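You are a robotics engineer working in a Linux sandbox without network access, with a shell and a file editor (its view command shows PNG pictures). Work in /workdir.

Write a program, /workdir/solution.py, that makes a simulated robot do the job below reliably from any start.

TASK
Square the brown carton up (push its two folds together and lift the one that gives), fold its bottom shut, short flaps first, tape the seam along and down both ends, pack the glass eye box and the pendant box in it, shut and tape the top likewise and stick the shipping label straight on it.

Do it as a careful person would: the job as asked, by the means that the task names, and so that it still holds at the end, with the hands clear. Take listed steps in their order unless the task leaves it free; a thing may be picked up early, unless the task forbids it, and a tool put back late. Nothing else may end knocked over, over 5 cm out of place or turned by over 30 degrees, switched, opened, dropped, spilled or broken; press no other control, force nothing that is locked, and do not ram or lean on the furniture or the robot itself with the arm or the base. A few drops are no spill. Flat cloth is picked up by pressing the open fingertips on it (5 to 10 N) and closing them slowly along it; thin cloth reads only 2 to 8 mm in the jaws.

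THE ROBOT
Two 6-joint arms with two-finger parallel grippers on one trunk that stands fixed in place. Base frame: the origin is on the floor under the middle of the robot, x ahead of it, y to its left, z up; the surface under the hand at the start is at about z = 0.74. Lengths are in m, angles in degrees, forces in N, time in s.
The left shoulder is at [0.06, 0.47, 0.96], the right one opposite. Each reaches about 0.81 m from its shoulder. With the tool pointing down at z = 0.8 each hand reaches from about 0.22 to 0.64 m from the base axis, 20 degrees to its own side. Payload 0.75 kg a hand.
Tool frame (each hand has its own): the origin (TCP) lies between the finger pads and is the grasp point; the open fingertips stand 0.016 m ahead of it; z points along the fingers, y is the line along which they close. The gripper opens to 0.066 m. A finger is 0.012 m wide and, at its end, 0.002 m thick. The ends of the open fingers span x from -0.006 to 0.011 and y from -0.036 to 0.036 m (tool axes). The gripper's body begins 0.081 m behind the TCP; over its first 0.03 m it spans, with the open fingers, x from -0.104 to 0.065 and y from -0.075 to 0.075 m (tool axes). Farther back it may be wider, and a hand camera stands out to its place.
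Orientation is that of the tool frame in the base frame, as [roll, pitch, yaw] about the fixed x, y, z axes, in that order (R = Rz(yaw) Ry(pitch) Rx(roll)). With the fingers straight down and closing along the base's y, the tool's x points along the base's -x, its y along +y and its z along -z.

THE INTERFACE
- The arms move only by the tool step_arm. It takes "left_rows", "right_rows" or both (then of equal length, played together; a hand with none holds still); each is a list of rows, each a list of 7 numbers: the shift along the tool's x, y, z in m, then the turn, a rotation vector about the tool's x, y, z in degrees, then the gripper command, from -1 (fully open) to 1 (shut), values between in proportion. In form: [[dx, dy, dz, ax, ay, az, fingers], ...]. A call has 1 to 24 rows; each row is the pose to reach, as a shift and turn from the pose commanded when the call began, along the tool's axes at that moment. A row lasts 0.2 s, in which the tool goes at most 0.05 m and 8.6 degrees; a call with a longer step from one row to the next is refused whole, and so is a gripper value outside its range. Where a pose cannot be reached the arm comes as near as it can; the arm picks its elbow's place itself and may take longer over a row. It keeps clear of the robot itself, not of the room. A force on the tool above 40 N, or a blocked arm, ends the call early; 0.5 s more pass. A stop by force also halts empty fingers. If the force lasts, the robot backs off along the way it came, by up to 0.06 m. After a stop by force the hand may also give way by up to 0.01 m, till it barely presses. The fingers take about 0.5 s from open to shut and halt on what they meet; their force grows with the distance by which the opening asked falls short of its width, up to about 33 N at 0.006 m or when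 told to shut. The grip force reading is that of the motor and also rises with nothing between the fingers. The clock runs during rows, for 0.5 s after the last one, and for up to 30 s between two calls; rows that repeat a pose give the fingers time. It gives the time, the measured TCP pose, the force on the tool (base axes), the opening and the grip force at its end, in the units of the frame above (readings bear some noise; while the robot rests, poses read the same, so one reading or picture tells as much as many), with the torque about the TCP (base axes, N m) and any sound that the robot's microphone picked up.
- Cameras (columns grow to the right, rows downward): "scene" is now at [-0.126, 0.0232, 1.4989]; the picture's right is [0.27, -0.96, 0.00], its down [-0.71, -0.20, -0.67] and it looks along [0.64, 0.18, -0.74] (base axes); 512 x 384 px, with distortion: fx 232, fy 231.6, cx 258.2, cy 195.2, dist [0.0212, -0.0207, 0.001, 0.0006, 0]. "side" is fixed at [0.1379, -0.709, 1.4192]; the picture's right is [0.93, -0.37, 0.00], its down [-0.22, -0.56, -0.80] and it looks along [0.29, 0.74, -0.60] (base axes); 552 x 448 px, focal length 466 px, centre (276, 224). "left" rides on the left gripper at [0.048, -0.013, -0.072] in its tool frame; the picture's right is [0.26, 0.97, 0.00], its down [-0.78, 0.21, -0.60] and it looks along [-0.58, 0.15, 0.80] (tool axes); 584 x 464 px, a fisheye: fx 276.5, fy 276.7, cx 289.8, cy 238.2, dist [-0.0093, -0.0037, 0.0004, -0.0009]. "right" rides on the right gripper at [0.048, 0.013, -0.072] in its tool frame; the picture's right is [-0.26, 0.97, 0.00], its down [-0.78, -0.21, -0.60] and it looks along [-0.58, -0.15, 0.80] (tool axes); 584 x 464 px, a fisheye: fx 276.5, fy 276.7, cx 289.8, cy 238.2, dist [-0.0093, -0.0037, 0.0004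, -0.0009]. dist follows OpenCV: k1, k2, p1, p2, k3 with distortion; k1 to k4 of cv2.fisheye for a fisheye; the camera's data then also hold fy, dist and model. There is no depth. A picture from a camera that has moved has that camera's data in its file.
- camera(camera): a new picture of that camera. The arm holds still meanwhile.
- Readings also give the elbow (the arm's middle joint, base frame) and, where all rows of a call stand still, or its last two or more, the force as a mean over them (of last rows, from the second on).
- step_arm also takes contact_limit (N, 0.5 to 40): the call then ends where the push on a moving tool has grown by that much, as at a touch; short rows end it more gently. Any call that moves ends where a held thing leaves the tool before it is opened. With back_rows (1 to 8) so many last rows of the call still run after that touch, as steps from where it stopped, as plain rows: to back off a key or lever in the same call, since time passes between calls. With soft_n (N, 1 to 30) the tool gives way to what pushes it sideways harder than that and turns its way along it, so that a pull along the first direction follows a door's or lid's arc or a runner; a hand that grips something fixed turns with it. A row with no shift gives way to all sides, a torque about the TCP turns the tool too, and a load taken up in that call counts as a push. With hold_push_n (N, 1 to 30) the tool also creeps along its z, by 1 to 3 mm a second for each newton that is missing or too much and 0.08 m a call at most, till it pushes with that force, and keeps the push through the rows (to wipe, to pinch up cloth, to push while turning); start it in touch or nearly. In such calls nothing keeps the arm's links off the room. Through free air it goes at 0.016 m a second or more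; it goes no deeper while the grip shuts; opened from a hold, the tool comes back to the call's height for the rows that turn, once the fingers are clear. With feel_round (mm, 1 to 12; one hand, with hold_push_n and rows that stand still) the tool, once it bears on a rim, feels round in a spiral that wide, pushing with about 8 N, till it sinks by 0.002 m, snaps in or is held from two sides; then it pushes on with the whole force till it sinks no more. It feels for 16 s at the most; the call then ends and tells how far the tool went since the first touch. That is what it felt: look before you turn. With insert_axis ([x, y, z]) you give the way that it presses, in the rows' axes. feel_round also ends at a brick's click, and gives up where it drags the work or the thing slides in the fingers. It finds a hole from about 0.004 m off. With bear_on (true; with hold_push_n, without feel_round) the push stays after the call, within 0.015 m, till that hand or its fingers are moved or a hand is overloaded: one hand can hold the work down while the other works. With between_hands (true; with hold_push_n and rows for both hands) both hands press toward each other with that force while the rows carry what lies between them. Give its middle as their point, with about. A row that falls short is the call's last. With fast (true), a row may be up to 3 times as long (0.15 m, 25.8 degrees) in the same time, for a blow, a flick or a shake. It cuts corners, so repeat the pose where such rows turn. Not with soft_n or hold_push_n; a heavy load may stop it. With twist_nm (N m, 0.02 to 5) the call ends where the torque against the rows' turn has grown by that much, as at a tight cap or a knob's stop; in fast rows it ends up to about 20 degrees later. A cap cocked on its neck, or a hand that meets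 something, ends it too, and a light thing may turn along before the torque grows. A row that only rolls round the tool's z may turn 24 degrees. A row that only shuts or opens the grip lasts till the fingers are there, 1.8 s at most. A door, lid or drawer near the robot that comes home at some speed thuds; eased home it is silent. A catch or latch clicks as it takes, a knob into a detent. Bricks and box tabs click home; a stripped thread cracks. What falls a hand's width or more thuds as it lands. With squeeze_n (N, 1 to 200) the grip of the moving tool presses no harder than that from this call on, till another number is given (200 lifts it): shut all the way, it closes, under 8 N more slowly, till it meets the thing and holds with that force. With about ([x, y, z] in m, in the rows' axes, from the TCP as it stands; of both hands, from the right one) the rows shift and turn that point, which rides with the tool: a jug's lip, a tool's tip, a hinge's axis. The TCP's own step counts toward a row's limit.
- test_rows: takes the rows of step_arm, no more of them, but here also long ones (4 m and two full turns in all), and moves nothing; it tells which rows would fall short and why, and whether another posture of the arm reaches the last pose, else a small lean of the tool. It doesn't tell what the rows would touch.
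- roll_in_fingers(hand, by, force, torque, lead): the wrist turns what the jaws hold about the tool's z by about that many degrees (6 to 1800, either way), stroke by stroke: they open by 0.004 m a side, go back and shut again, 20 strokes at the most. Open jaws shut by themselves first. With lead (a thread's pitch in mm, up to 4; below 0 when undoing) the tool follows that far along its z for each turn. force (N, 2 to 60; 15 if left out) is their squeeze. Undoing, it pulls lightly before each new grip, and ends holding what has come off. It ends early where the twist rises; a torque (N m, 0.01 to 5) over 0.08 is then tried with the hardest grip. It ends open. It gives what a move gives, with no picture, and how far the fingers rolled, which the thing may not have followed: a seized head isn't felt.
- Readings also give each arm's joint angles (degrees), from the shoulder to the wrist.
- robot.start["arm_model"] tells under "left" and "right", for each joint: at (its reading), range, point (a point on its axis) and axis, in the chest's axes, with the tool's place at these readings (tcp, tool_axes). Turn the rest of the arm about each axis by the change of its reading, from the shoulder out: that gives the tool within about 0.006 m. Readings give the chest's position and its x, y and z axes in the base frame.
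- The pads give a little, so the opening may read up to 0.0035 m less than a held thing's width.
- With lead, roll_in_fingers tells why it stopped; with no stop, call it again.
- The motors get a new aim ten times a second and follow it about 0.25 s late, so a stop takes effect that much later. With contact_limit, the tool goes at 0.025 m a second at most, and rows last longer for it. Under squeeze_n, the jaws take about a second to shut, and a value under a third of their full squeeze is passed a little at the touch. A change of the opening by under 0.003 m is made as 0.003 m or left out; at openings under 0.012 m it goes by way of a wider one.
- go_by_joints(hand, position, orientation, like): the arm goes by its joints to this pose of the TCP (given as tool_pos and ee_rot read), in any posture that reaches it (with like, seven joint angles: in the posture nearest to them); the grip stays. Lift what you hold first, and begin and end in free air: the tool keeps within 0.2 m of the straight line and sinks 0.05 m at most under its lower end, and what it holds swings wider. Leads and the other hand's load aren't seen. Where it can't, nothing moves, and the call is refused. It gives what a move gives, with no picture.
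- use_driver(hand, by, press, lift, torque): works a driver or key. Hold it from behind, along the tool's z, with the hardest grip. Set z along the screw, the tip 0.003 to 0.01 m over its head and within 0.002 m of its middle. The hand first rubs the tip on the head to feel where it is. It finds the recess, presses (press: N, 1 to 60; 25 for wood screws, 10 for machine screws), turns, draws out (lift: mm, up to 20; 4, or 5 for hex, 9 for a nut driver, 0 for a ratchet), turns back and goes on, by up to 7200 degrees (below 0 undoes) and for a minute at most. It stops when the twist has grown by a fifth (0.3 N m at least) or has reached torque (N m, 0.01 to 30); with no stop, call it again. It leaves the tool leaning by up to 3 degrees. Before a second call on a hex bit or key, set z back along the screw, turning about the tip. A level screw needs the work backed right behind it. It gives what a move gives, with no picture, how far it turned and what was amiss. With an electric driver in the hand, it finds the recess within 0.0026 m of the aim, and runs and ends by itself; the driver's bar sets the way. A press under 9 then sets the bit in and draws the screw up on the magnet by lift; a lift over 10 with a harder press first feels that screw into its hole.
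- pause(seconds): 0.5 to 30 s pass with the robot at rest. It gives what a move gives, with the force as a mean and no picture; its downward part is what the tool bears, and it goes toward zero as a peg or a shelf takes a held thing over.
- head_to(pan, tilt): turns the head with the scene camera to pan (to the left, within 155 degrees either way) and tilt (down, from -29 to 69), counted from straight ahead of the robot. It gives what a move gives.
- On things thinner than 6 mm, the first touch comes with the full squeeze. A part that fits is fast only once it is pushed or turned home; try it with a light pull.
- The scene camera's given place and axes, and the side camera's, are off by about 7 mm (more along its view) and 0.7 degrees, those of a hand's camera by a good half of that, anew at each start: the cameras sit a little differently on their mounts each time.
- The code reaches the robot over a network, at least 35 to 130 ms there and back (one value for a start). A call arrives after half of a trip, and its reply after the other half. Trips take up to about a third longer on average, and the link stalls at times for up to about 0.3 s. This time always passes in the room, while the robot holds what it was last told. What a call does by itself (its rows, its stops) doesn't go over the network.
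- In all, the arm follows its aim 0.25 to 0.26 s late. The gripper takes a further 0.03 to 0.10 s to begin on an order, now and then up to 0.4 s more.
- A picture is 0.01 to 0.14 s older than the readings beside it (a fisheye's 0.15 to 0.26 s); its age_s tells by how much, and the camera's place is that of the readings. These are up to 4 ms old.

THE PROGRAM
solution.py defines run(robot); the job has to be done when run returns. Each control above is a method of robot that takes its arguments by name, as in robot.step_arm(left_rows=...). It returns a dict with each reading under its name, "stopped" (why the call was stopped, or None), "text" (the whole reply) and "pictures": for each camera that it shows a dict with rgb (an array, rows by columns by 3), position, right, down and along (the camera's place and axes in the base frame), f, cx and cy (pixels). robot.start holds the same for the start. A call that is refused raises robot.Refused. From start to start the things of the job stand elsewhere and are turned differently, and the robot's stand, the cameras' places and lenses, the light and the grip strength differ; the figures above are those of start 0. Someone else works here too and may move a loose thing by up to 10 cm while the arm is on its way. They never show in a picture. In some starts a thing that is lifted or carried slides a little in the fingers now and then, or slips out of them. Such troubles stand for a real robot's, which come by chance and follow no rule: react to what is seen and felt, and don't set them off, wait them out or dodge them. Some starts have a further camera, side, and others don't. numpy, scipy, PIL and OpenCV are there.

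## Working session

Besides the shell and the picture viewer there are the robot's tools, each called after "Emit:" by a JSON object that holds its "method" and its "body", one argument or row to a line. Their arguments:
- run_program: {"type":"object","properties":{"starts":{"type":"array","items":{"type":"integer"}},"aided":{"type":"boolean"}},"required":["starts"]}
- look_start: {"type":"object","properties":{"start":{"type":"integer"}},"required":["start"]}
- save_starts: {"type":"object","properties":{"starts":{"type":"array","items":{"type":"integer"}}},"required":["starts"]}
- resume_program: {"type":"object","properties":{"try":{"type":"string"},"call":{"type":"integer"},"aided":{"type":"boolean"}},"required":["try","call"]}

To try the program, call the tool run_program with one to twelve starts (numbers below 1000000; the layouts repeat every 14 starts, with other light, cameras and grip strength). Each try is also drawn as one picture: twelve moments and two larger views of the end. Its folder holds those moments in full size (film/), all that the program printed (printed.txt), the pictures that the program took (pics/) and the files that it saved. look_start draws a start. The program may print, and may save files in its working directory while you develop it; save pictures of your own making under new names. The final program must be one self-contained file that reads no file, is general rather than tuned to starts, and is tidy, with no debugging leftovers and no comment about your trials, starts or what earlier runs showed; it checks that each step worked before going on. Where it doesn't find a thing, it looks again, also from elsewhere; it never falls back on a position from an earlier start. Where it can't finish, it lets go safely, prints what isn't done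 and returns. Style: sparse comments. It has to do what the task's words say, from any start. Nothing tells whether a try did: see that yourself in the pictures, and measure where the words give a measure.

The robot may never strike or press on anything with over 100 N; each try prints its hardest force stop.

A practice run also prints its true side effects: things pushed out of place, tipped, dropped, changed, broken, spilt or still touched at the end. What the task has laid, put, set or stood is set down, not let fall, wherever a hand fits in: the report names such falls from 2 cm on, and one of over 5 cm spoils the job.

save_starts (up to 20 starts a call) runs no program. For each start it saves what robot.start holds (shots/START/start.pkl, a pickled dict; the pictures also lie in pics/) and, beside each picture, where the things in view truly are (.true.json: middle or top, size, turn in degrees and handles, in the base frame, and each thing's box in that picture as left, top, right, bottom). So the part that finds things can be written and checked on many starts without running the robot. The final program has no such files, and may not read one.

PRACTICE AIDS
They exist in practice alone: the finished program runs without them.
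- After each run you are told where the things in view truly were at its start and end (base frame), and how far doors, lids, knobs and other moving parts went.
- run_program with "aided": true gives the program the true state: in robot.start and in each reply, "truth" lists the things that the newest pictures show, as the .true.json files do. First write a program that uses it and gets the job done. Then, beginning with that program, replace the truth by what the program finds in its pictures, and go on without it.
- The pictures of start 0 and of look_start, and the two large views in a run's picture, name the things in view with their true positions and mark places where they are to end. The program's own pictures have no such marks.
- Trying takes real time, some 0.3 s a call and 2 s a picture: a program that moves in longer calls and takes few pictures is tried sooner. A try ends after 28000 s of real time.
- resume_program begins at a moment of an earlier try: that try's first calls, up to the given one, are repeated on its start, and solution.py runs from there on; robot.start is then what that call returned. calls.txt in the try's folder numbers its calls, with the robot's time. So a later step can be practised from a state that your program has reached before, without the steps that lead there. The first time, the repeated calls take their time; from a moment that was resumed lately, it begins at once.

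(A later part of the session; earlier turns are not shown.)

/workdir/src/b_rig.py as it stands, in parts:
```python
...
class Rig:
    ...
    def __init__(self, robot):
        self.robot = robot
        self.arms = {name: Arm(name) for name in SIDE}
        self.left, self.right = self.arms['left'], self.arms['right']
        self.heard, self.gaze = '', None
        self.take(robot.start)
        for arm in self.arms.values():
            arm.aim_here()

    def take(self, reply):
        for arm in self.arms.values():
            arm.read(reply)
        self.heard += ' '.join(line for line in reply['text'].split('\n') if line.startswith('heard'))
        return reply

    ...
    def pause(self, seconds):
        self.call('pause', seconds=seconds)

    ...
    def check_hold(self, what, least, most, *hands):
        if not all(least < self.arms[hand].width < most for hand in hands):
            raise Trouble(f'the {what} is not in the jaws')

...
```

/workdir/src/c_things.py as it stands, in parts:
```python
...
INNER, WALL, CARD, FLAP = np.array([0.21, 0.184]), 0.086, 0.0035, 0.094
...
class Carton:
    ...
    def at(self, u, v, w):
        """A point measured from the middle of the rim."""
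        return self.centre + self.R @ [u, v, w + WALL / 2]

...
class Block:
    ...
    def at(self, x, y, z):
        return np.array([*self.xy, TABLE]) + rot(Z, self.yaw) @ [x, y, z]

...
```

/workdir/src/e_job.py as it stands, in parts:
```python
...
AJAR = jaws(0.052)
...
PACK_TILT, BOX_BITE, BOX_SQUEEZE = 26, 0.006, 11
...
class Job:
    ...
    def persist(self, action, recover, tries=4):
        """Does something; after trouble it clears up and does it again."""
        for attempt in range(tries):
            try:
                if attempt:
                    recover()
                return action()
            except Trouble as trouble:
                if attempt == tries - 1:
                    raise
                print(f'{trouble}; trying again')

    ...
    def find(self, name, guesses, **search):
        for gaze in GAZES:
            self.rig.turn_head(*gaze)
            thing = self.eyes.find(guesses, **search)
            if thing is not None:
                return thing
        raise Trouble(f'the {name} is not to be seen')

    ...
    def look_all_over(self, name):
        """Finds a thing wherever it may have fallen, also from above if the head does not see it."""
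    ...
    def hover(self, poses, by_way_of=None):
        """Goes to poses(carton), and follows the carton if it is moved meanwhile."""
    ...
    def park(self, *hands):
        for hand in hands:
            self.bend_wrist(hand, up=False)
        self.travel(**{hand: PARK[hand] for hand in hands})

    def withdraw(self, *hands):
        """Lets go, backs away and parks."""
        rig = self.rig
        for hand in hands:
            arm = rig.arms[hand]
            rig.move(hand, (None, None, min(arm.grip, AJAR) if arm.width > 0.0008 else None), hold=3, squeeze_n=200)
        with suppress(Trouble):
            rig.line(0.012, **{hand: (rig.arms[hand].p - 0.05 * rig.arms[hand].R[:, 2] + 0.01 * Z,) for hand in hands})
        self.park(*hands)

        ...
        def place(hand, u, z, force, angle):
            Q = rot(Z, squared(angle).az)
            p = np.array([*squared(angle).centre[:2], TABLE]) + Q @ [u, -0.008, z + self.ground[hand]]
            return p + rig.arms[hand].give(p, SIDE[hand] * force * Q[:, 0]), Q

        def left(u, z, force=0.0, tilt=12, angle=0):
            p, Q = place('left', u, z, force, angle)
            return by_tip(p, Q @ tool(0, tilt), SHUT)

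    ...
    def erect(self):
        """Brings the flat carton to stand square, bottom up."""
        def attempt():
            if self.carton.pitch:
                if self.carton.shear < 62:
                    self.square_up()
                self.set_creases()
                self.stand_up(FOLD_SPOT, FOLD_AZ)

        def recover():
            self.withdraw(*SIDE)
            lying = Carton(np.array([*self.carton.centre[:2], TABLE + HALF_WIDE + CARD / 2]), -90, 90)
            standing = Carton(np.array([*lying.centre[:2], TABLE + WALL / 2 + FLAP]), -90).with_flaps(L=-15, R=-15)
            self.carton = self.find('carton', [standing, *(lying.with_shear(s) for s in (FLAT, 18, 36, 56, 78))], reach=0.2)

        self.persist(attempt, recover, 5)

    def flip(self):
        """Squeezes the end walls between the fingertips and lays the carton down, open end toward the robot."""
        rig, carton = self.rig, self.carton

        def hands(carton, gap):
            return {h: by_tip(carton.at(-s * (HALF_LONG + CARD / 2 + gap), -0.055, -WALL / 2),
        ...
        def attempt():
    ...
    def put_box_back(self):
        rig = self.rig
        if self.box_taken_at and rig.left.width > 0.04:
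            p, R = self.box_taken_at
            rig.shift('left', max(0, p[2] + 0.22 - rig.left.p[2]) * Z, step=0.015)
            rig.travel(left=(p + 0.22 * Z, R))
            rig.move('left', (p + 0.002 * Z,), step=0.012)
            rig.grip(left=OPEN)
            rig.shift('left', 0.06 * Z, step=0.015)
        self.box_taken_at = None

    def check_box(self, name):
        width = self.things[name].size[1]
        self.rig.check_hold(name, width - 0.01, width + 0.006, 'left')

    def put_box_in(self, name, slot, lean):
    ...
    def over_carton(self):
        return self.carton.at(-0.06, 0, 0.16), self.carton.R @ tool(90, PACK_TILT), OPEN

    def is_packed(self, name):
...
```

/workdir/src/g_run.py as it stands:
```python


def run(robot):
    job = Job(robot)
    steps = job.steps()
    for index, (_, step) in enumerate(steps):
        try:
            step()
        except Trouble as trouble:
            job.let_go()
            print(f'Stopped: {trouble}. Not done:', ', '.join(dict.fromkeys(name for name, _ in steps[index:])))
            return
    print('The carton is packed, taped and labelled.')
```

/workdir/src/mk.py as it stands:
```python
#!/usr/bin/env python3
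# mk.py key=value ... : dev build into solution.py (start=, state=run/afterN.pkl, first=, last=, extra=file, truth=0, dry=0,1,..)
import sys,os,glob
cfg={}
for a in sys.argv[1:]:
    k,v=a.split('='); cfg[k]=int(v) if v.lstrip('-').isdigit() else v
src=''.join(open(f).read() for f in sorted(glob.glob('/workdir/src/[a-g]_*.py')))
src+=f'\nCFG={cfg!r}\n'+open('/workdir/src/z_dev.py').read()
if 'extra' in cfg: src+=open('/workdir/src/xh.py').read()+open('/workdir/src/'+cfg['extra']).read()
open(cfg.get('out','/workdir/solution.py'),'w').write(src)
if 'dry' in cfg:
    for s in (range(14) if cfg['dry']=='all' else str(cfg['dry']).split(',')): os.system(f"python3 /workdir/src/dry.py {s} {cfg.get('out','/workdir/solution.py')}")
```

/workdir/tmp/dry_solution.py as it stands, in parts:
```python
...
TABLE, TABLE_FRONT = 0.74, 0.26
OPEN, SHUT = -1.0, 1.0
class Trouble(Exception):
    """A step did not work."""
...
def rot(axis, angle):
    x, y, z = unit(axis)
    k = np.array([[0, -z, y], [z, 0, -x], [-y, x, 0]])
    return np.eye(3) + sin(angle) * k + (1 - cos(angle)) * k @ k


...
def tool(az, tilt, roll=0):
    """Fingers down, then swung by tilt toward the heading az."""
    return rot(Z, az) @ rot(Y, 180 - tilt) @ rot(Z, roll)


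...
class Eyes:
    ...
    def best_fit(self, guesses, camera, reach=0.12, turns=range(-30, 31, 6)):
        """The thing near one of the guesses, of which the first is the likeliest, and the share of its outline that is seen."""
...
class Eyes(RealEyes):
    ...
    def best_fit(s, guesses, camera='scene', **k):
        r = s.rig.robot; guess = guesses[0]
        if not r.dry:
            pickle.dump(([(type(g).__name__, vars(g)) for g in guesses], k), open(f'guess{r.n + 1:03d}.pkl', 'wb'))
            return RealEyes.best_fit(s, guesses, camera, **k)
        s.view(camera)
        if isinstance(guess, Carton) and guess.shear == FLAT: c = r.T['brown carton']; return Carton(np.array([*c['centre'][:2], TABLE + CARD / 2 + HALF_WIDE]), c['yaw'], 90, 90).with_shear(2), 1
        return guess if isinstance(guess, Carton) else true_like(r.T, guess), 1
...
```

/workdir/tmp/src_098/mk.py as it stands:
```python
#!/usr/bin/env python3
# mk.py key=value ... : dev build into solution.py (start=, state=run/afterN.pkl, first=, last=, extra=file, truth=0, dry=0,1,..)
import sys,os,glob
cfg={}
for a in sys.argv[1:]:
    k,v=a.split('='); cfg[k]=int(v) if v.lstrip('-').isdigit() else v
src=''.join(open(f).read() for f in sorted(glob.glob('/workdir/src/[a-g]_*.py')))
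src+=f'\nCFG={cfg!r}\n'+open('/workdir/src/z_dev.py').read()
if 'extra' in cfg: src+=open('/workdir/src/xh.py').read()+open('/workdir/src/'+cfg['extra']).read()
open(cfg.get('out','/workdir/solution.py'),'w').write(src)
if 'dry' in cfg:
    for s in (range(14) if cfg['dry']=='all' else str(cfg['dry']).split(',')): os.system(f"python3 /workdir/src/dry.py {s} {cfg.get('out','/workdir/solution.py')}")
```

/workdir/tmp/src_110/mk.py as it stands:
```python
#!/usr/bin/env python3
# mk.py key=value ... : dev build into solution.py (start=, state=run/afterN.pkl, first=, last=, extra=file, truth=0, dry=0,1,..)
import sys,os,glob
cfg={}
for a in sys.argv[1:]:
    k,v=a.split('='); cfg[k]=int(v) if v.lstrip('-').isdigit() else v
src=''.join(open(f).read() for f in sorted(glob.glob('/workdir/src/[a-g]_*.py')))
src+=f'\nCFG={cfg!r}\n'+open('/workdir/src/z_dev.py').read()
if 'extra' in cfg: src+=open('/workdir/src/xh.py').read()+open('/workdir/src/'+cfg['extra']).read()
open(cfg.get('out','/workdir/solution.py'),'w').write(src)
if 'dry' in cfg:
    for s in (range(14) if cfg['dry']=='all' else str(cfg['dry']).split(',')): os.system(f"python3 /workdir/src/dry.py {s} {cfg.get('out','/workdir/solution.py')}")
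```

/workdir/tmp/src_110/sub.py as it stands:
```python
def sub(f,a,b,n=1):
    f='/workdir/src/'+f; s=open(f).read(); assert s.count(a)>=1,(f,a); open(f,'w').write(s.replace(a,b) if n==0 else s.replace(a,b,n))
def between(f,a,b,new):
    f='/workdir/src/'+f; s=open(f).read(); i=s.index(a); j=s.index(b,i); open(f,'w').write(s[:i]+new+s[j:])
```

```bash
cd /workdir; awk '/^FAULT 483/,0' runs/119_start43/log.txt | cut -c1-170 | head -90; grep -n "class Block" -A32 src/c_things.py; grep -n "BOXES" src/a_geo.py src/c_things.py
```

```text
FAULT 483 put_box_in 4 brown car(270,-64,785)y90t90 glass eye(377,-62,772)y177t0 pendant b(410,241,760)y75t180
RETRY injected: the held thing left the tool; trying again put_box_in:1829 travel:389
484 875s l(425,75,989) e1,-2,6 r1 F-3,3,-3 w0.5  
485 877s l(415,78,1048) e3,0,7 r1 F0,0,-2 w0.5  
  NOTE detour l 93 0 0
487 880s l(300,330,1050) e1,-3,2 r0 F2,-1,2 w66.0  
  NOTE detour l 46 0 0
488 883s l(368,-4,988) e-3,0,-2 r1 F-2,5,-2 w66.0  
489 884s l(368,-4,988) e-2,0,-1 r0 F-3,6,-1 w66.0  
  SEE 490 s q0.85/0.76 (368,-63,785) az-90.0 sh91.9 L-20 R-20 F1 K-1 | e4,-2,0 a-0.0 TRUE sh92 L-20 R-20 F1 K-1 t90
  NOTE PACKED 492 0.0
  NOTE detour l 46 0 0
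493 889s l(300,330,1050) e0,-1,4 r1 F2,-1,2 w66.0  
  SEE 494 s q0.91/0.98 purple (409,238,740) y-105 | e-1,-3 a0.2
  NOTE (0, 0, 26, 0.008) -0.0
  NOTE detour l 129 0 0
495 893s l(407,230,1006) e2,1,2 r0 F-4,2,-2 w66.0  
496 895s l(407,230,856) e1,1,1 r0 F0,0,2 w66.0  
  SEE 497 l q0.84/0.31 purple (417,253,740) y-109 | e7,12 a-4.2
498 896s l(414,245,826) e3,0,3 r0 F-4,1,1 w66.0  
499 897s l(412,245,824) e1,1,1 r0 F2,0,1 w66.0  
  SEE 500 l q0.94/0.43 purple (420,257,740) y-106 | e10,16 a-0.8
501 898s l(414,245,816) e2,0,2 r0 F-4,1,1 w66.0  
502 900s l(413,245,815) e0,0,-1 r0 F2,0,1 w66.0  
503 900s l(414,245,816) e-1,-1,0 r0 F-2,1,-1 w66.0  
504 902s l(414,245,786) e1,-1,1 r0 F0,1,2 w66.0  
505 905s l(414,245,786) e1,0,0 r0 F1,1,5 w51.8  
RETRY the pendant box is not in the jaws; trying again put_box_in:1821 pick_box:1798 check_box:1818 <lambda>:2099
506 907s l(414,245,786) e1,0,0 r0 F2,0,5 w51.8  
507 909s l(422,266,841) e2,1,-1 r0 F0,-1,-3 w51.8  
  NOTE detour l 6 0 0
508 912s l(300,330,1050) e0,-1,1 r0 F3,-1,1 w65.9  
  NOTE detour l 46 0 0
509 916s l(368,-3,988) e-3,-3,-1 r1 F-3,7,-3 w65.9  
  SEE 510 s q0.85/0.77 (368,-63,785) az-90.0 sh91.9 L-20 R-20 F1 K-1 | e4,-2,0 a-0.0 TRUE sh92 L-20 R-20 F1 K-1 t90
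  NOTE PACKED 512 0.0
  NOTE detour l 46 0 0
513 921s l(300,330,1050) e2,0,2 r1 F2,-2,1 w65.9  
  SEE 514 s q0.95/0.97 purple (411,251,740) y-105 | e1,10 a-0.1
  NOTE (0, 0, 26, 0.008) -0.0
  NOTE detour l 140 0 0
515 925s l(408,243,1006) e2,1,1 r0 F-5,1,-1 w65.9  
516 926s l(408,243,1006) e2,0,1 r0 F-4,2,-1 w65.9  
517 928s l(408,243,856) e3,2,3 r0 F0,0,0 w65.9  
  SEE 518 l q0.85/0.32 purple (419,266,740) y-110 | e9,25 a-4.7
519 929s l(416,259,826) e3,-1,2 r0 F-3,1,0 w65.9  
520 930s l(414,260,824) e2,0,1 r0 F2,-1,0 w65.9  
  SEE 521 l q0.95/0.42 purple (422,271,740) y-106 | e12,30 a-1.3
522 931s l(416,259,816) e2,0,1 r0 F-3,1,2 w65.9  
523 932s l(415,259,815) e1,1,-1 r0 F2,-1,0 w65.9  
524 933s l(415,258,817) e-1,0,-2 r0 F-1,1,-1 w65.9  
525 934s l(417,259,818) e0,0,-1 r0 F-1,0,-2 w65.9  
526 936s l(416,259,786) e2,0,-1 r0 F1,0,2 w65.9  
527 939s l(416,259,786) e1,0,-2 r0 F0,1,6 w51.7  
RETRY the pendant box is not in the jaws; trying again put_box_in:1821 pick_box:1798 check_box:1818 <lambda>:2099
528 940s l(416,259,786) e1,0,-2 r0 F0,0,4 w51.7  
529 942s l(424,280,841) e0,0,-2 r0 F0,0,-4 w51.8  
  NOTE detour l 6 0 0
530 946s l(300,330,1050) e-1,0,1 r0 F2,-3,1 w65.8  
  NOTE detour l 46 0 0
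531 949s l(368,-3,988) e-4,-1,3 r0 F-3,7,-2 w65.8  
  SEE 532 s q0.85/0.76 (368,-63,785) az-89.9 sh91.8 L-20 R-20 F1 K-1 | e4,-3,0 a0.1 TRUE sh92 L-20 R-20 F1 K-1 t90
  NOTE PACKED 534 0.0
  NOTE detour l 46 0 0
535 954s l(300,330,1050) e1,0,3 r0 F3,-2,1 w65.8  
  SEE 536 s q0.86/1.00 purple (409,256,740) y-107 | e3,-2 a-1.1
  NOTE (0, 0, 26, 0.008) -0.0
  NOTE detour l 138 0 0
537 958s l(407,248,994) e1,0,0 r0 F-3,1,0 w65.8  
538 959s l(407,248,844) e1,0,1 r0 F1,0,2 w65.8  
  SEE 539 l q0.90/0.56 purple (411,257,740) y-107 | e5,-1 a-1.0
540 961s l(408,249,814) e1,0,0 r0 F1,1,2 w65.8  
  SEE 541 l q0.97/0.63 purple (411,256,740) y-106 | e5,-2 a-0.4
542 962s l(408,249,804) e1,1,0 r0 F0,0,2 w65.8  
543 963s l(408,249,774) e1,1,1 r0 F1,-1,2 w65.8  
544 967s l(408,249,774) e0,1,-1 r0 F0,1,3 w51.1  
545 968s l(406,252,803) e0,0,0 r0 F-1,0,-3 w45.1  stopped in row 4 (left hand): the held thing left the tool; the commanded pose is now the measured one
RETRY stopped in row 4 (left hand): the held thing left the tool; the commanded pose is now the measured one; trying again put_box_in:1821 pick_box:1800 shift:324 move:32
546 972s l(406,252,994) e2,1,4 r1 F0,-1,-2 w0.4  
548 973s l(408,249,994) e1,2,4 r1 F-4,2,-1 w0.4  
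549 978s l(413,247,798) e0,0,0 r0 F-1,2,8 w0.8  stopped in row 19 (left hand): the force on the tool passed its limit at 40 N (the readings are from after the
ERROR Trouble('stopped in row 19 (left hand): the force on the tool passed its limit at 40 N (the readings are from after the stop); the commanded pose is now the measure
105:class Block:
106-    """Something that stands on the table."""
107-    xy: np.ndarray
108-    yaw: float
109-    size: tuple
110-    colour: str = None
111-
112-    def moved(self, by, angle):
113-        return replace(self, xy=self.xy + by, yaw=self.yaw + angle)
114-
115-    def tumbled(self):
116-        """The ways in which it may lie."""
117-        return [self, replace(self, size=np.take(self.size, [0, 2, 1]))]
118-
119-    def parts(self):
120-        return {self.colour: self.panels()}
121-
122-    def at(self, x, y, z):
123-        return np.array([*self.xy, TABLE]) + rot(Z, self.yaw) @ [x, y, z]
124-
125-    def panels(self):
126-        return [(self.at(0, 0, self.size[2] / 2), rot(Z, self.yaw), self.size)]
127-
128-
129-def disc(centre, axes, radius, height, count=6):
130-    """A cylinder made of boxes."""
131-    size = 2 * radius * cos(90 / count) * 1.008, 2 * radius * sin(90 / count), height
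132-    return [(centre, axes @ rot(Z, 180 * i / count), size) for i in range(count)]
133-
134-
135-@dataclass
136-class Gun:
137-    """Own axes: x from the handle to the roller, z up as it lies on its side."""
src/c_things.py:185:BOXES = {'pendant box': ((0.13, 0.052, 0.04), 'purple'), 'glass eye box': ((0.11, 0.055, 0.05), 'teal')}
```

```bash
cd /workdir; sed -n 1,215p src/d_eyes.py
```

```text
# ---------------------------------------------------------------- pictures

# Ranges of hue, saturation and value once the table is white.
COLOURS = dict(card=((20, 52), (0.3, 1), (0.14, 9)), tape=((18, 44), (0.7, 1), (0.2, 9)), red=((-22, 15), (0.42, 1), (0.2, 9)),
               teal=((140, 215), (0.3, 1), (0.12, 9)), purple=((245, 330), (0.3, 1), (0.1, 9)),
               print=((-30, 150), (0.22, 1), (0, 9)), dark=((-30, 330), (0, 1), (0, 0.36)), white=((-30, 330), (0, 0.2), (0.6, 9)),
               steel=((-30, 330), (0, 0.25), (0.25, 0.85)))
CORNERS = np.array(list(product((-0.5, 0.5), repeat=3)))


def hsv(rgb):
    out = cv2.cvtColor(rgb.reshape(1, -1, 3).astype(np.float32), cv2.COLOR_RGB2HSV).reshape(rgb.shape)
    out[..., 0] = wrap(out[..., 0], around=150)
    return out


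def has_colour(rgb, name):
    low, high = np.transpose(COLOURS[name])
    return ((hsv(rgb) >= low) & (hsv(rgb) <= high)).all(-1)


def is_background(rgb, name):
    """Neither of that colour, nor printed on it, nor so dark that it may be an arm in front of it."""
    unsure = dict(white=[], teal=['dark', 'print'], purple=['dark', 'print']).get(name, ['dark'])
    return ~np.any([has_colour(rgb, colour) for colour in (name, *unsure)], 0)


def stack(panels):
    return [np.array(column, float) for column in zip(*panels)]


def cast(origin, rays, panels):
    """After how many of its lengths each ray meets a box, and the normal of the face that it meets."""
    centres, axes, sizes = stack(panels)
    start, way = np.einsum('bi,bij->bj', origin - centres, axes), np.einsum('ni,bij->nbj', rays, axes) + 1e-12
    a, b = (-sizes / 2 - start) / way, (sizes / 2 - start) / way
    entry = np.minimum(a, b)
    depth = np.where(entry.max(-1).clip(0) < np.maximum(a, b).min(-1), entry.max(-1), np.inf)
    box = depth.argmin(1)
    return depth.min(1), axes[box, :, entry[np.arange(len(rays)), box].argmax(1)]


@dataclass
class Outline:
    """Points on the edges of a model's boxes, and the lines of sight along which the picture has them."""
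    colour: str
    box: np.ndarray
    point: np.ndarray
    axis: np.ndarray
    sight: np.ndarray
    weight: np.ndarray
    expected: int

    def gaps(self, view, parts):
        """In pixels."""
        centres, axes, sizes = (column[self.box] for column in stack(parts[self.colour]))
        normal = np.cross(centres + np.einsum('nij,nj->ni', axes, self.point * sizes) - view.place,
                          axes[np.arange(len(axes)), :, self.axis])
        return view.K[0, 0] * (normal * (self.sight @ view.axes.T)).sum(1) / np.linalg.norm(normal, axis=1)


class View:
    """A picture, balanced so that the table is white, and the camera that took it."""

    def __init__(self, picture, arm=None):
        self.arm, self.name = copy(arm), arm.name if arm else 'scene'
        self.given = np.array(picture['position']), frame(picture['along'], np.array(picture['down']))
        self.place, self.axes = self.given
        self.K = np.array([[picture['f'], 0, picture['cx']], [0, picture.get('fy', picture['f']), picture['cy']], [0, 0, 1]])
        self.dist, self.fisheye = np.array(picture.get('dist', np.zeros(5)), float), picture.get('model') == 'fisheye'
        self.rgb = np.array(picture['rgb'], np.float32)
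        table = self.read(self.pixels(box_points((0.3, -0.45, TABLE), (0.7, 0.45, TABLE), 0.01)))
        level = table.min(1)
        self.rgb /= np.maximum(np.median(table[level >= 0.8 * np.percentile(level, 99)], 0), 20)

    def correct(self, cal):
        """Places the camera by a calibration: its own turn and shift, or all of its arm's."""
        place, axes = self.given
        if self.arm:
            self.arm.cal = cal
            (p0, R0), (p, R) = self.arm.reading, self.arm.true_pose()
            place, axes, cal = p + R @ R0.T @ (place - p0), R @ R0.T @ axes, cal[6:12]
        self.place, self.axes = place + axes @ cal[3:] / 1000, axes @ turn(cal[:3])

    def pixels(self, P):
        q = (np.reshape(P, (-1, 3)) - self.place) @ self.axes
        flat = q[:, :2] / np.maximum(q[:, 2:], 1e-6)
        if self.fisheye:
            uv = cv2.fisheye.distortPoints(flat[None], self.K, self.dist)[0]
        else:
            uv = cv2.projectPoints(np.c_[flat, np.ones(len(q))], np.zeros(3), np.zeros(3), self.K, self.dist)[0][:, 0]
        return np.where(np.linalg.norm(flat, axis=1, keepdims=True) < 1.5, uv, -99).reshape(*np.shape(P)[:-1], 2)

    def sights(self, uv):
        """Lines of sight in the camera's own axes."""
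        flat = (cv2.fisheye if self.fisheye else cv2).undistortPoints(np.array([uv], float), self.K, self.dist).reshape(-1, 2)
        return np.c_[flat, np.ones(len(flat))] / np.sqrt(1 + (flat ** 2).sum(1, keepdims=True))

    def read(self, uv):
        """Colours between the pixels; black outside the picture."""
        return np.stack([ndimage.map_coordinates(layer, [uv[..., 1], uv[..., 0]], order=1)
                         for layer in np.moveaxis(self.rgb, 2, 0)], -1)

    def search(self, thing, reach, turns, cell=0.004):
        """Slides and turns a thing on the table to where its silhouette covers most of its colours."""
        corners = np.vstack([c + CORNERS * size @ axes.T for c, axes, size in thing.panels()])
        middle, steps = corners.mean(0), int(reach / cell)
        half = int(min(1.5 * np.linalg.norm(corners - middle, axis=1).max(), 0.4) / cell)
        grid = np.mgrid[-half - steps:half + steps + 1, -half - steps:half + steps + 1, :1][..., 0].T * cell
        rgb = self.read(self.pixels(middle + grid))
        rays = middle + grid - self.place
        floor = self.place[0] + rays[..., 0] * (TABLE - self.place[2]) / rays[..., 2] < TABLE_FRONT  # it may be as brown as the card
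        maps = {c: np.float32(has_colour(rgb, c) & ~(floor & (c == 'card'))) - is_background(rgb, c) for c in thing.parts()}
        distance = np.linalg.norm(grid[half:-half, half:-half], axis=-1)
        results = []
        for angle in turns:
            score, covered = 0, np.zeros((2 * half + 1,) * 2, np.uint8)
            for colour, panels in reversed(thing.moved((0, 0), angle).parts().items()):
                shape = np.zeros_like(covered)
                for centre, axes, size in panels:
                    rays = centre + CORNERS * size @ axes.T - self.place
                    flat = self.place + rays * (middle[2] - self.place[2]) / np.minimum(rays[:, 2:], -0.01) - middle
                    cv2.fillConvexPoly(shape, cv2.convexHull(np.int32(16 * (flat[:, :2] / cell + half))), 1, shift=4)
                shape, covered = shape & ~covered, shape | covered
                rim = cv2.dilate(shape, None, iterations=2) - shape
                score = score + cv2.matchTemplate(maps[colour], np.float32(shape) - np.float32(rim) / 2, cv2.TM_CCORR)
            score = score / covered.sum() - 0.05 * distance / reach - 0.0004 * abs(angle)
            row, column = np.unravel_index(score.argmax(), score.shape)
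            results.append((score.max(), (column - steps) * cell, (row - steps) * cell, angle))
        score, dx, dy, angle = max(results)
        return thing.moved((dx, dy), angle), score

    def outline(self, colour, panels, reach):
        """Looks for each piece of the model's silhouette and ridges within `reach` pixels."""
        centres, axes, sizes = stack(panels)
        pixel = np.linalg.norm(centres.mean(0) - self.place) / self.K[0, 0]
        edges = [(b, axis, *np.insert(corner, axis, (i + 0.5) / n - 0.5))
                 for b in range(len(panels)) for axis in range(3) for corner in CORNERS[:4, 1:]
                 for n in [int(sizes[b, axis] / max(2 * pixel, 0.003) + 0.5)] for i in range(n)]
        (box, axis), point = np.int32(edges)[:, :2].T, np.array(edges)[:, 2:]
        P, D = centres[box] + np.einsum('nij,nj->ni', axes[box], point * sizes[box]), axes[box, :, axis]
        N = np.cross(P - self.place, D)
        N /= np.linalg.norm(N, axis=1, keepdims=True)
        N *= np.sign((N * (P - centres[box])).sum(1, keepdims=True))
        depth, face = map(np.array, zip(*(cast(self.place, P + N * pixel * k - self.place, panels) for k in (-2.5, 0, 0.1, 1.5, 2.5))))
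        ridge = np.isfinite(depth[[0, 4]]).all(0) & (depth[1] > 0.999) & (np.abs((face[0] * face[4]).sum(1)) < 0.7) & (colour == 'card')
        seen = ridge | np.isinf(depth[2:]).all(0)
        box, axis, point, P, D, N, ridge = (a[seen] for a in (box, axis, point, P, D, N, ridge))
        uv = self.pixels(P)
        normal = (self.pixels(P + 0.001 * D) - uv) @ [[0, 1], [-1, 0]]
        normal *= np.sign((normal * (self.pixels(P + 0.001 * N) - uv)).sum(1, keepdims=True))
        normal /= np.linalg.norm(normal, axis=1, keepdims=True) + 1e-9
        along = np.arange(-reach - 2, reach + 2.1, 0.5)
        rgb = self.read(uv[:, None] + along[:, None] * normal[:, None])
        step = np.linalg.norm(rgb[:, 2:] - rgb[:, :-2], axis=-1)
        before, strength, after = step[:, 2:-4], step[:, 3:-3], step[:, 4:-2]
        inside, outside = rgb[:, :-8], rgb[:, 8:]
        change = hsv(outside) - hsv(inside)
        shaded_table = (change[..., 1] < -0.2) & (change[..., 2] > -0.03)
        beyond = np.where(ridge[:, None], has_colour(outside, colour), is_background(outside, colour) | shaded_table)
        valid = has_colour(inside, colour) & beyond & (strength > np.maximum(before, after))
        merit = valid * strength / (1 + (along[4:-4] / reach) ** 2)
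        rows = np.flatnonzero(merit.max(1) > 0.04)
        before, strength, after = (a[rows, merit[rows].argmax(1)] for a in (before, strength, after))
        offset = along[4:-4][merit[rows].argmax(1)] + 0.25 * (after - before) / (2 * strength - before - after)
        sight = self.sights(np.vstack([uv[rows] + offset[:, None] * normal[rows], [0, 0]]))[:-1]
        return Outline(colour, box[rows], point[rows], axis[rows], sight, np.minimum(strength / 0.15, 1), len(P))

    def fit(self, model, spread, reaches=(7, 4, 2)):
        """Fits model(x), which may also move the camera, with x near zero by `spread`; returns it and its outlines."""
        x = np.zeros(len(spread))
        for reach in reaches:
            outlines = [self.outline(colour, panels, reach) for colour, panels in model(x * spread).parts().items()]

            def misfit(x):
                parts = model(x * spread).parts()
                return np.concatenate([x, *(o.weight * soften(o.gaps(self, parts), reach / 4) / 1.5 for o in outlines)])

            x = least_squares(misfit, x, max_nfev=12, ftol=1e-3).x
        return model(x * spread), outlines


def soften(gaps, scale):
    """Makes gaps far over `scale` count for little."""
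    return scale * np.sign(gaps) * np.sqrt(np.log1p((gaps / scale) ** 2))


ARM_SPREAD = np.array([1, 1, 1, 4, 4, 4, 0.4, 0.4, 0.4, 3, 3, 3, 4, 4, 4])
HEAD_SPREAD = np.array([0.5, 0.5, 0.5, 5, 5, 7])


def calibrate(views, carton):
    """Fits both arms, the scene camera and the flat carton to pictures of it."""
    spread = np.r_[ARM_SPREAD, ARM_SPREAD, HEAD_SPREAD, 0.02, 0.02, 3]

    def split(x):
        left, right, scene, pose = np.split(x * spread, [15, 30, 36])
        return dict(left=left, right=right, scene=scene), carton.moved(pose[:2], pose[2])

    def trace(view, first):
        cals, flat = split(x)
        cal = cals[view.name]
        view.correct(cal)
        if first:
            flat = view.search(flat, 0.08, range(-12, 13, 3))[0]

        def model(change):
            view.correct(cal + (np.r_[np.zeros(6), change, 0, 0, 0] if view.arm else change))
            return flat

        return view.fit(model, np.repeat([3, 15], 3) if first else np.repeat([0.5, 3], 3), (24, 12, 6, 3) if first else (6, 3))[1][0]

    def misfit(x):
```

```bash
cd /workdir; sed -n 222,295p src/d_eyes.py; sed -n 178,205p src/c_things.py; grep -n "^[A-Z_, ]* = " src/a_geo.py src/c_things.py | cut -c1-150 | head -24; python3 tmp/pk.py 3 0.75 0,0,584,464 119_start43:464,492,490
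```

```text
    x = np.zeros(len(spread))
    for first in (True, False):
        outlines = [trace(view, first) for view in views]
        x = least_squares(misfit, x, max_nfev=15, ftol=1e-3).x
    return split(x)


def share(outlines):
    """How much of the expected outline the picture has."""
    return sum(len(o.box) for o in outlines) / max(1, sum(o.expected for o in outlines))


def fit_carton(view, rough):
    def model(x):
        carton = rough.moved(x[:2], x[2]).with_flaps(**{name: rough.flaps[name] + by for name, by in zip(FLAPS, x[4:])})
        return carton.with_shear(rough.shear + x[3]) if rough.pitch else replace(carton, shear=90 + x[3])

    return view.fit(model, np.r_[0.006, 0.006, 2, 8 if rough.pitch else 2, [5] * 4], (6, 4, 3, 2))


def fit_rigid(view, rough):
    return view.fit(lambda x: rough.moved(x[:2], x[2]), (0.01, 0.01, 5), (10, 5, 3) if view.arm else (4, 2, 2))


class Eyes:
    def __init__(self, rig):
        self.rig, self.head = rig, np.zeros(6)

    def view(self, camera='scene'):
        arm = self.rig.arms.get(camera)
        view = View(self.rig.robot.camera(camera=camera)['pictures'][camera], arm)
        view.correct(arm.cal if arm else self.head)
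        return view

    def best_fit(self, guesses, camera, reach=0.12, turns=range(-30, 31, 6)):
        """The thing near one of the guesses, of which the first is the likeliest, and the share of its outline that is seen."""
        view, fits = self.view(camera), []
        for guess in guesses:
            folds = isinstance(guess, Carton) and guess.shear != FLAT
            starts = [view.search(guess, reach, turns)[0]]
            if guess is guesses[0] and has_moved(guess, starts[0]):
                starts.append(guess)
            for start in starts:
                rough, score = view.search(start, 0.03, range(-6, 7, 2), 0.004 if folds else 0.003)
                if score > 0.3:
                    thing, outlines = (fit_carton if folds else fit_rigid)(view, rough)
                    fits.append((share(outlines), score + 0.03 * (guess is guesses[0]), thing))
        seen, score, thing = max(fits, key=lambda fit: fit[0] + fit[1], default=(0, 0, None))
        self.note(view, seen, score, thing)
        return thing, seen

    def find(self, guesses, camera='scene', **search):
        thing, seen = self.best_fit(guesses, camera, **search)
        return thing if seen > 0.25 else None

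    def confirm(self, before, hand):
        """The thing as a hand's camera places it, if that sees enough of it; None if it is no longer there."""
        thing, seen = self.best_fit([before], hand)
        if thing is None or has_moved(before, thing):
            return None
        return thing if seen > 0.25 else before

    def held_gun(self, guess):
        """Fits the gun as it hangs in the jaws, turning it about the place where they hold it."""
        view, held = self.view(), guess.at(*GUN_GRIP)

        def model(x):
            R = guess.R @ turn(x[:3])
            return Gun(held + guess.R @ x[3:] - R @ GUN_GRIP, R)

        gun, outlines = view.fit(model, (3, 3, 4, 0.008, 0.003, 0.005), (10, 6, 3, 2))
        self.note(view, share(outlines), 1, gun)
        return gun if share(outlines) > 0.38 else None
                    white=[(self.at(0, 0, 0.0745), Q, (*self.size[:2], 0.001))])

    def panels(self):
        return sum(self.parts().values(), [])


LABEL = (0.114, 0.092, 0.075)
BOXES = {'pendant box': ((0.13, 0.052, 0.04), 'purple'), 'glass eye box': ((0.11, 0.055, 0.05), 'teal')}
GUN_HEIGHT, GUN_GRIP, GUN_ROLLER = TABLE + 0.029, (-0.047, -0.017, -0.004), np.array([0.1425, -0.0515, 0])
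GUN_TAIL, GUN_HANG = np.array([-0.128, -0.017, -0.006]), 0.282
# Once lifted, the gun swings in the jaws till its handle rests on the hand.
ROLLER_IN_HAND, GUN_IN_HAND = np.array([-0.151, -0.0381, 0.1153]), tool(0, 38).T
ROLLER = 0.011


def hanging_gun(p, R):
    return Gun(p + R @ (ROLLER_IN_HAND - GUN_IN_HAND @ GUN_ROLLER), R @ GUN_IN_HAND)


def has_moved(before, now, by=0.02):
    (a, A, _), (b, B, _) = before.panels()[0], now.panels()[0]
    return np.linalg.norm(a - b) > by or np.linalg.norm(rotvec(A.T @ B)) > 12


def surface(thing):
    return np.vstack([centre + box_points(-np.array(size) / 2, np.array(size) / 2, 0.03) @ axes.T
                      for centre, axes, size in thing.panels()])

src/a_geo.py:13:X, Y, Z = np.eye(3)
src/a_geo.py:14:SIDE = {'left': 1.0, 'right': -1.0}
src/a_geo.py:15:TABLE, TABLE_FRONT = 0.74, 0.26
src/a_geo.py:16:OPEN, SHUT = -1.0, 1.0
src/a_geo.py:74:TIP = np.array([0.0025, 0, 0.016])
src/a_geo.py:87:LIMITS = np.array([[-175, 175], [-104, 70], [2, 178], [-175, 175], [-105, 126], [-175, 175.0]])
src/a_geo.py:88:UPPER_ARM, FOREARM, HAND, WRIST_REACH = np.array([0.05955, 0, 0.3]), 0.3, 0.1997, 0.599
src/a_geo.py:100:    R = fore @ rot(Z, s * q[3]) @ rot(Y, q[4]) @ rot(Z, s * q[5])
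src/a_geo.py:117:    M = (rot(Z, np.degrees(az)) @ rot(Y, np.degrees(lift + bend + crank))).T @ R
src/a_geo.py:138:    P = np.stack(np.meshgrid(*grid), -1).reshape(-1, 3)
src/a_geo.py:148:HAND_PARTS = [((-28, -75, -94), (25, 75, -67)), ((-38, -30, -132), (15, 30, -94)), ((-104, -25, -111), (-60, 25, -85)),
src/a_geo.py:150:PLATFORM = np.array([-0.11, 0, 0.733]), np.eye(3), (0.6, 1.4, 0.2)
src/a_geo.py:151:HAND_BODY = np.vstack([box_points(low, high, 20) for low, high in HAND_PARTS]) / 1000
src/c_things.py:4:INNER, WALL, CARD, FLAP = np.array([0.21, 0.184]), 0.086, 0.0035, 0.094
src/c_things.py:5:HALF_LONG, HALF_WIDE = (INNER + CARD) / 2
src/c_things.py:6:FLAT = 2
src/c_things.py:7:FLAPS = 'LRFK'  # the short flaps at -u and +u, the long ones at -v and +v
src/c_things.py:45:        R = frame(crease * sin(lean) - up * cos(lean), np.cross(up, crease))
src/c_things.py:176:        Q = rot(Z, self.yaw)
src/c_things.py:184:LABEL = (0.114, 0.092, 0.075)
src/c_things.py:185:BOXES = {'pendant box': ((0.13, 0.052, 0.04), 'purple'), 'glass eye box': ((0.11, 0.055, 0.05), 'teal')}
src/c_things.py:186:GUN_HEIGHT, GUN_GRIP, GUN_ROLLER = TABLE + 0.029, (-0.047, -0.017, -0.004), np.array([0.1425, -0.0515, 0])
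src/c_things.py:187:GUN_TAIL, GUN_HANG = np.array([-0.128, -0.017, -0.006]), 0.282
src/c_things.py:189:ROLLER_IN_HAND, GUN_IN_HAND = np.array([-0.151, -0.0381, 0.1153]), tool(0, 38).T
```

View /workdir/tmp/m.png

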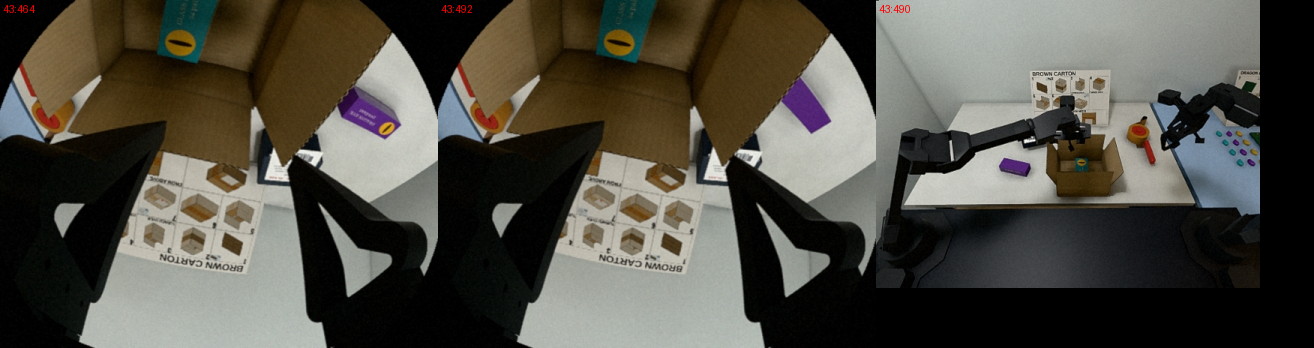

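```bash
cd /workdir/src; cat > /tmp/ed.py <<'E'
from sub import *
sub('b_rig.py',"""            if why:
                for arm in self.arms.values():
""","""            if why:
                self.pause(1.5)
                for arm in self.arms.values():
""")
sub('c_things.py',"""    colour: str = None

    def moved(self, by, angle):
        return replace(self, xy=self.xy + by, yaw=self.yaw + angle)

    def tumbled(self):
        \"\"\"The ways in which it may lie.\"\"\"
        return [self, replace(self, size=np.take(self.size, [0, 2, 1]))]
""","""    colour: str = None
    floor: float = TABLE

    def moved(self, by, angle):
        return replace(self, xy=self.xy + by, yaw=self.yaw + angle)

    def tumbled(self):
        \"\"\"The ways in which it may lie that can be told apart.\"\"\"
        return [replace(self, floor=TABLE)]
""")
sub('c_things.py',"return np.array([*self.xy, TABLE]) + rot(Z, self.yaw) @ [x, y, z]","return np.array([*self.xy, self.floor]) + rot(Z, self.yaw) @ [x, y, z]")
sub('e_job.py',"min(arm.grip, AJAR) if arm.width > 0.0008 else None","min(arm.grip, AJAR if arm.width < 0.035 else OPEN) if arm.width > 0.0008 else None")
sub('e_job.py',"if self.box_taken_at and rig.left.width > 0.04:","if self.box_taken_at and rig.left.width > 0.03:")
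sub('e_job.py',"""        width = self.things[name].size[1]
        self.rig.check_hold(name, width - 0.01, width + 0.006, 'left')
""","""        self.rig.check_hold(name, 0.034, self.things[name].size[1] + 0.006, 'left')
""")
sub('e_job.py',"return self.carton.at(-0.06, 0, 0.16), self.carton.R @ tool(90, PACK_TILT), OPEN","return self.carton.at(-0.04, 0, 0.15), self.carton.R @ tool(90, 2), OPEN")
sub('e_job.py',"""        def attempt():
            if name in self.things:
                self.put_box_in(name, slot, lean)
                if not self.is_packed(name):
                    raise Trouble(f'the {name} is not in the carton')
                del self.things[name]

        def recover():
            self.put_box_back()
            self.withdraw('left')
            self.hover(lambda _: dict(left=self.over_carton()))
            if self.is_packed(name):
                del self.things[name]
            else:
                self.park('left')
                self.look_all_over(name)

        self.persist(attempt, recover, 5)
""","""        def attempt():
            self.put_box_in(name, slot, lean)
            if not self.is_packed(name):
                raise Trouble(f'the {name} is not in the carton')

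        def recover():
            \"\"\"A box that has fallen into the carton is taken up again too, and set down in its place.\"\"\"
            self.put_box_back()
            self.withdraw('left')
            carton = self.hover(lambda _: dict(left=self.over_carton()))
            inside = replace(self.things[name], xy=carton.centre[:2], yaw=carton.az + 90, floor=TABLE + 2 * CARD)
            if self.is_packed(name) and (box := self.eyes.find([inside], 'left', reach=0.08, turns=range(-90, 90, 9))):
                self.things[name] = box
            else:
                self.park('left')
                self.look_all_over(name)

        self.persist(attempt, recover, 6)
        del self.things[name]
""")
sub('g_run.py',"except Trouble as trouble:","except Exception as trouble:")
E
PYTHONPATH=. python3 /tmp/ed.py; sed -n 172,176p c_things.py; grep -n "def tumbled" -A4 c_things.py | tail -6; python3 mk.py state=114_start43/after8.pkl last=10 extra=x3.py faults=put_box_in:4:0.45:l,put_box_in:9:0.7:l,put_box_in:14:0.7:l,put_box_in:4:0.9:l
```

```text
    def tumbled(self):
        return [self]

    def parts(self):
--
173:    def tumbled(self):
174-        return [self]
175-
176-    def parts(self):
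177-        Q = rot(Z, self.yaw)
```

```bash
cd /workdir/src; python3 mk.py state=114_start43/after8.pkl last=10 extra=x3.py faults=put_box_in:4:0.45:l,put_box_in:6:0.9:l,put_box_in:19:0.7:l,put_box_in:6:0.9:l
```

```text
(no output)
```

Emit:
{"method": "resume_program", "body": {
  "try": "114_start43",
  "call": 430,
  "aided": true
}}

```text
start 43: the program ran to its end; ended at 999 s after 171 calls; force stops 0; side effects: parcel eyes was dropped, not set down; picture: runs/120_start43/film.png
truly, at the start (base frame, m): brown carton middle [0.39, -0.009, 0.742], turned -88.0 degrees; glass eye box middle [0.313, 0.257, 0.765], turned 107.0 degrees; brown carton inside top [0.352, -0.01, 0.836], turned -88.0 degrees; pendant box middle [0.423, 0.271, 0.76], turned -88.0 degrees; shipping label middle [0.579, 0.175, 0.815], turned -74.0 degrees; brown carton left bottom flap middle [0.303, 0.001, 0.749], turned to 0.0 degrees (shut 90.0, open 0.0); brown carton front bottom flap middle [0.299, -0.012, 0.742], turned to 0.0 degrees (shut 90.0, open 0.0); label feeder middle [0.604, 0.182, 0.777], turned -74.0 degrees; brown carton left wall middle [0.389, 0.004, 0.749], turned to 2.0 degrees (shut 90.0, open 0.0); brown carton back bottom flap middle [0.306, -0.197, 0.752], turned to 0.0 degrees (shut 90.0, open 0.0); brown carton back wall middle [0.396, -0.193, 0.752], turned to 178.0 degrees (shut 90.0, open 0.0); brown carton left top flap middle [0.475, 0.007, 0.749], turned to 0.0 degrees (shut 90.0, open 0.0); brown carton front top flap middle [0.48, -0.006, 0.742], turned to 0.0 degrees (shut 90.0, open 0.0); brown carton back top flap middle [0.486, -0.19, 0.752], turned to 0.0 degrees (shut 90.0, open 0.0)
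truly, at the end (base frame, m): brown carton middle [0.272, -0.065, 0.785], turned 90.0 degrees; glass eye box middle [0.373, -0.074, 0.772], turned -179.0 degrees; brown carton inside top [0.366, -0.065, 0.748], turned 90.0 degrees; pendant box middle [0.423, 0.271, 0.76], turned -88.0 degrees; shipping label middle [0.579, 0.175, 0.815], turned -74.0 degrees; brown carton left top flap middle [0.367, -0.185, 0.868], turned to -20.2 degrees (shut 90.0, open 0.0); brown carton left wall middle [0.367, -0.168, 0.785], turned to 88.0 degrees (shut 90.0, open 0.0); brown carton front top flap middle [0.273, -0.065, 0.875], turned to 0.9 degrees (shut 90.0, open 0.0); brown carton back top flap middle [0.462, -0.058, 0.875], turned to -0.9 degrees (shut 90.0, open 0.0); brown carton left bottom flap middle [0.365, -0.121, 0.746], turned to 89.7 degrees (shut 90.0, open 0.0); brown carton front bottom flap middle [0.319, -0.065, 0.742], turned to 89.9 degrees (shut 90.0, open 0.0); brown carton back wall middle [0.461, -0.058, 0.785], turned to 92.0 degrees (shut 90.0, open 0.0); red tape gun middle [0.58, -0.382, 0.769], turned 0.0 degrees; brown carton back bottom flap middle [0.414, -0.058, 0.742], turned to 90.0 degrees (shut 90.0, open 0.0); brown carton right top flap middle [0.366, 0.061, 0.868], turned to -20.0 degrees (shut 90.0, open 0.0)
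truly, parts that move: brown carton left bottom flap turns from 90 (shut) to 0 (open) degrees: 0 at the start, 0 to 89.8 on the way, 89.7 at the end; brown carton front bottom flap turns from 90 (shut) to 0 (open) degrees: 0 at the start, 0 to 90 on the way, 89.9 at the end; brown carton left wall turns from 90 (shut) to 0 (open) degrees: 2 at the start, 2 to 88 on the way, 88 at the end; brown carton back bottom flap turns from 90 (shut) to 0 (open) degrees: 0 at the start, 0 to 90 on the way, 90 at the end; brown carton back wall turns from 90 (shut) to 0 (open) degrees: 178 at the start, 92 to 178 on the way, 92 at the end; brown carton left top flap turns from 90 (shut) to 0 (open) degrees: 0 at the start, -20.4 to 0 on the way, -20.2 at the end; brown carton front top flap turns from 90 (shut) to 0 (open) degrees: 0 at the start, 0 to 1.2 on the way, 0.9 at the end; brown carton back top flap turns from 90 (shut) to 0 (open) degrees: 0 at the start, -1.2 to 0 on the way, -0.9 at the end
```

```bash
cd /workdir; W=170 ./lg 'FAULT|RETRY|ERROR|PEEK|PACKED|STEP|REJ|SEE [0-9]+ l|NOTE \('
```

```text
/workdir/runs/120_start43/
STEP 9 <lambda>
  NOTE (0, 0, 26, 0.008) -0.0
  SEE 433 l q0.71/0.43 teal (316,257,740) y-73 | e3,0 a0.4
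  SEE 435 l q0.80/0.74 teal (325,224,740) y-74 | e-2,23 a-0.7
  NOTE (0, 0, 26, 0.008) -0.0
  SEE 443 l q0.72/0.42 teal (338,172,740) y-73 | e4,0 a-0.4
  SEE 446 l q0.76/0.51 teal (337,170,740) y-73 | e3,-2 a0.1
FAULT 459 put_box_in 4 brown car(272,-65,785)y90t90 glass eye(373,-74,772)y-179t0 pendant b(423,271,760)y-88t0
RETRY injected: the held thing left the tool; trying again put_box_in:1831 hover:989 travel:1073 travel:390
  NOTE PACKED 467 0.84
  SEE 468 REJECTED l q0.71/0.06 teal (377,-77,747) y-1 | e4,-3 a-2.4
  SEE 470 REJECTED s q0.00/0.00 
  SEE 471 REJECTED s q0.00/0.00 
  SEE 473 REJECTED s q0.00/0.00 
  SEE 475 REJECTED s q0.00/0.00 
  SEE 477 REJECTED s q0.00/0.00 
  SEE 480 REJECTED l q0.58/0.05 teal (368,-75,740) y-131 | e-5,-1 a47.7
  SEE 483 REJECTED l q0.80/0.24 teal (377,-81,740) y0 | e4,-7 a-0.6
  SEE 487 REJECTED l q0.39/0.19 teal (607,206,740) y-167 | e234,280 a12.3
RETRY the glass eye box is not to be seen; trying again
  NOTE PACKED 495 0.85
  SEE 496 REJECTED l q0.75/0.15 teal (377,-76,747) y-0 | e4,-2 a-1.5
  SEE 498 REJECTED s q0.00/0.00 
  SEE 499 REJECTED s q0.00/0.00 
  SEE 501 REJECTED s q0.00/0.00 
  SEE 503 REJECTED s q0.00/0.00 
  SEE 505 REJECTED s q0.00/0.00 
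  SEE 508 REJECTED l q0.58/0.06 teal (371,-72,740) y-150 | e-2,2 a28.6
  SEE 511 REJECTED l q0.78/0.20 teal (377,-81,740) y1 | e4,-7 a-0.3
  SEE 515 REJECTED l q0.40/0.10 teal (608,204,740) y-159 | e235,278 a19.6
RETRY the glass eye box is not to be seen; trying again
  NOTE PACKED 524 0.85
  SEE 525 REJECTED l q0.73/0.10 teal (377,-76,747) y0 | e4,-2 a-0.8
  SEE 527 REJECTED s q0.00/0.00 
  SEE 528 REJECTED s q0.00/0.00 
  SEE 530 REJECTED s q0.00/0.00 
  SEE 532 REJECTED s q0.00/0.00 
  SEE 534 REJECTED s q0.00/0.00 
  SEE 537 REJECTED l q0.56/0.06 teal (375,-87,740) y-131 | e2,-13 a47.7
  SEE 540 REJECTED l q0.79/0.23 teal (377,-81,740) y0 | e4,-7 a-0.7
  SEE 544 REJECTED l q0.40/0.20 teal (606,207,740) y-165 | e233,281 a14.2
RETRY the glass eye box is not to be seen; trying again
  NOTE PACKED 552 0.85
  SEE 553 REJECTED l q0.74/0.14 teal (378,-76,747) y-1 | e5,-2 a-1.6
  SEE 555 REJECTED s q0.00/0.00 
  SEE 556 REJECTED s q0.00/0.00 
  SEE 558 REJECTED s q0.00/0.00 
  SEE 560 REJECTED s q0.00/0.00 
  SEE 562 REJECTED s q0.00/0.00 
  SEE 565 REJECTED l q0.60/0.09 teal (361,-83,740) y-129 | e-12,-9 a50.1
  SEE 568 REJECTED l q0.78/0.24 teal (377,-81,740) y1 | e4,-7 a-0.0
  SEE 572 REJECTED l q0.40/0.17 teal (605,207,740) y-166 | e232,281 a12.8
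RETRY the glass eye box is not to be seen; trying again
  NOTE PACKED 581 0.85
  SEE 582 REJECTED l q0.72/0.10 teal (377,-77,747) y0 | e4,-3 a-0.9
  SEE 584 REJECTED s q0.00/0.00 
  SEE 585 REJECTED s q0.00/0.00 
  SEE 587 REJECTED s q0.00/0.00 
  SEE 589 REJECTED s q0.00/0.00 
  SEE 591 REJECTED s q0.00/0.00 
  SEE 594 REJECTED l q0.58/0.07 teal (367,-85,740) y-129 | e-6,-11 a49.6
  SEE 597 REJECTED l q0.78/0.24 teal (377,-81,740) y1 | e4,-7 a-0.3
  SEE 601 REJECTED l q0.41/0.18 teal (604,209,740) y-168 | e231,283 a10.8
ERROR Trouble('the glass eye box is not to be seen') <lambda>:1977 pack:1874 persist:935 recover:1872 look_all_over:979
```

```bash
cd /workdir/src; cat > /tmp/ed.py <<'E'
from sub import *
sub('e_job.py',"(box := self.eyes.find([inside], 'left', reach=0.08, turns=range(-90, 90, 9))):","(box := self.eyes.best_fit([inside], 'left', 0.08, range(-90, 90, 9))[0]):")
E
PYTHONPATH=. python3 /tmp/ed.py; python3 mk.py state=114_start43/after8.pkl last=10 extra=x3.py faults=put_box_in:4:0.45:l,put_box_in:6:0.9:l,put_box_in:19:0.7:l,put_box_in:6:0.9:l
```

```text
(no output)
```

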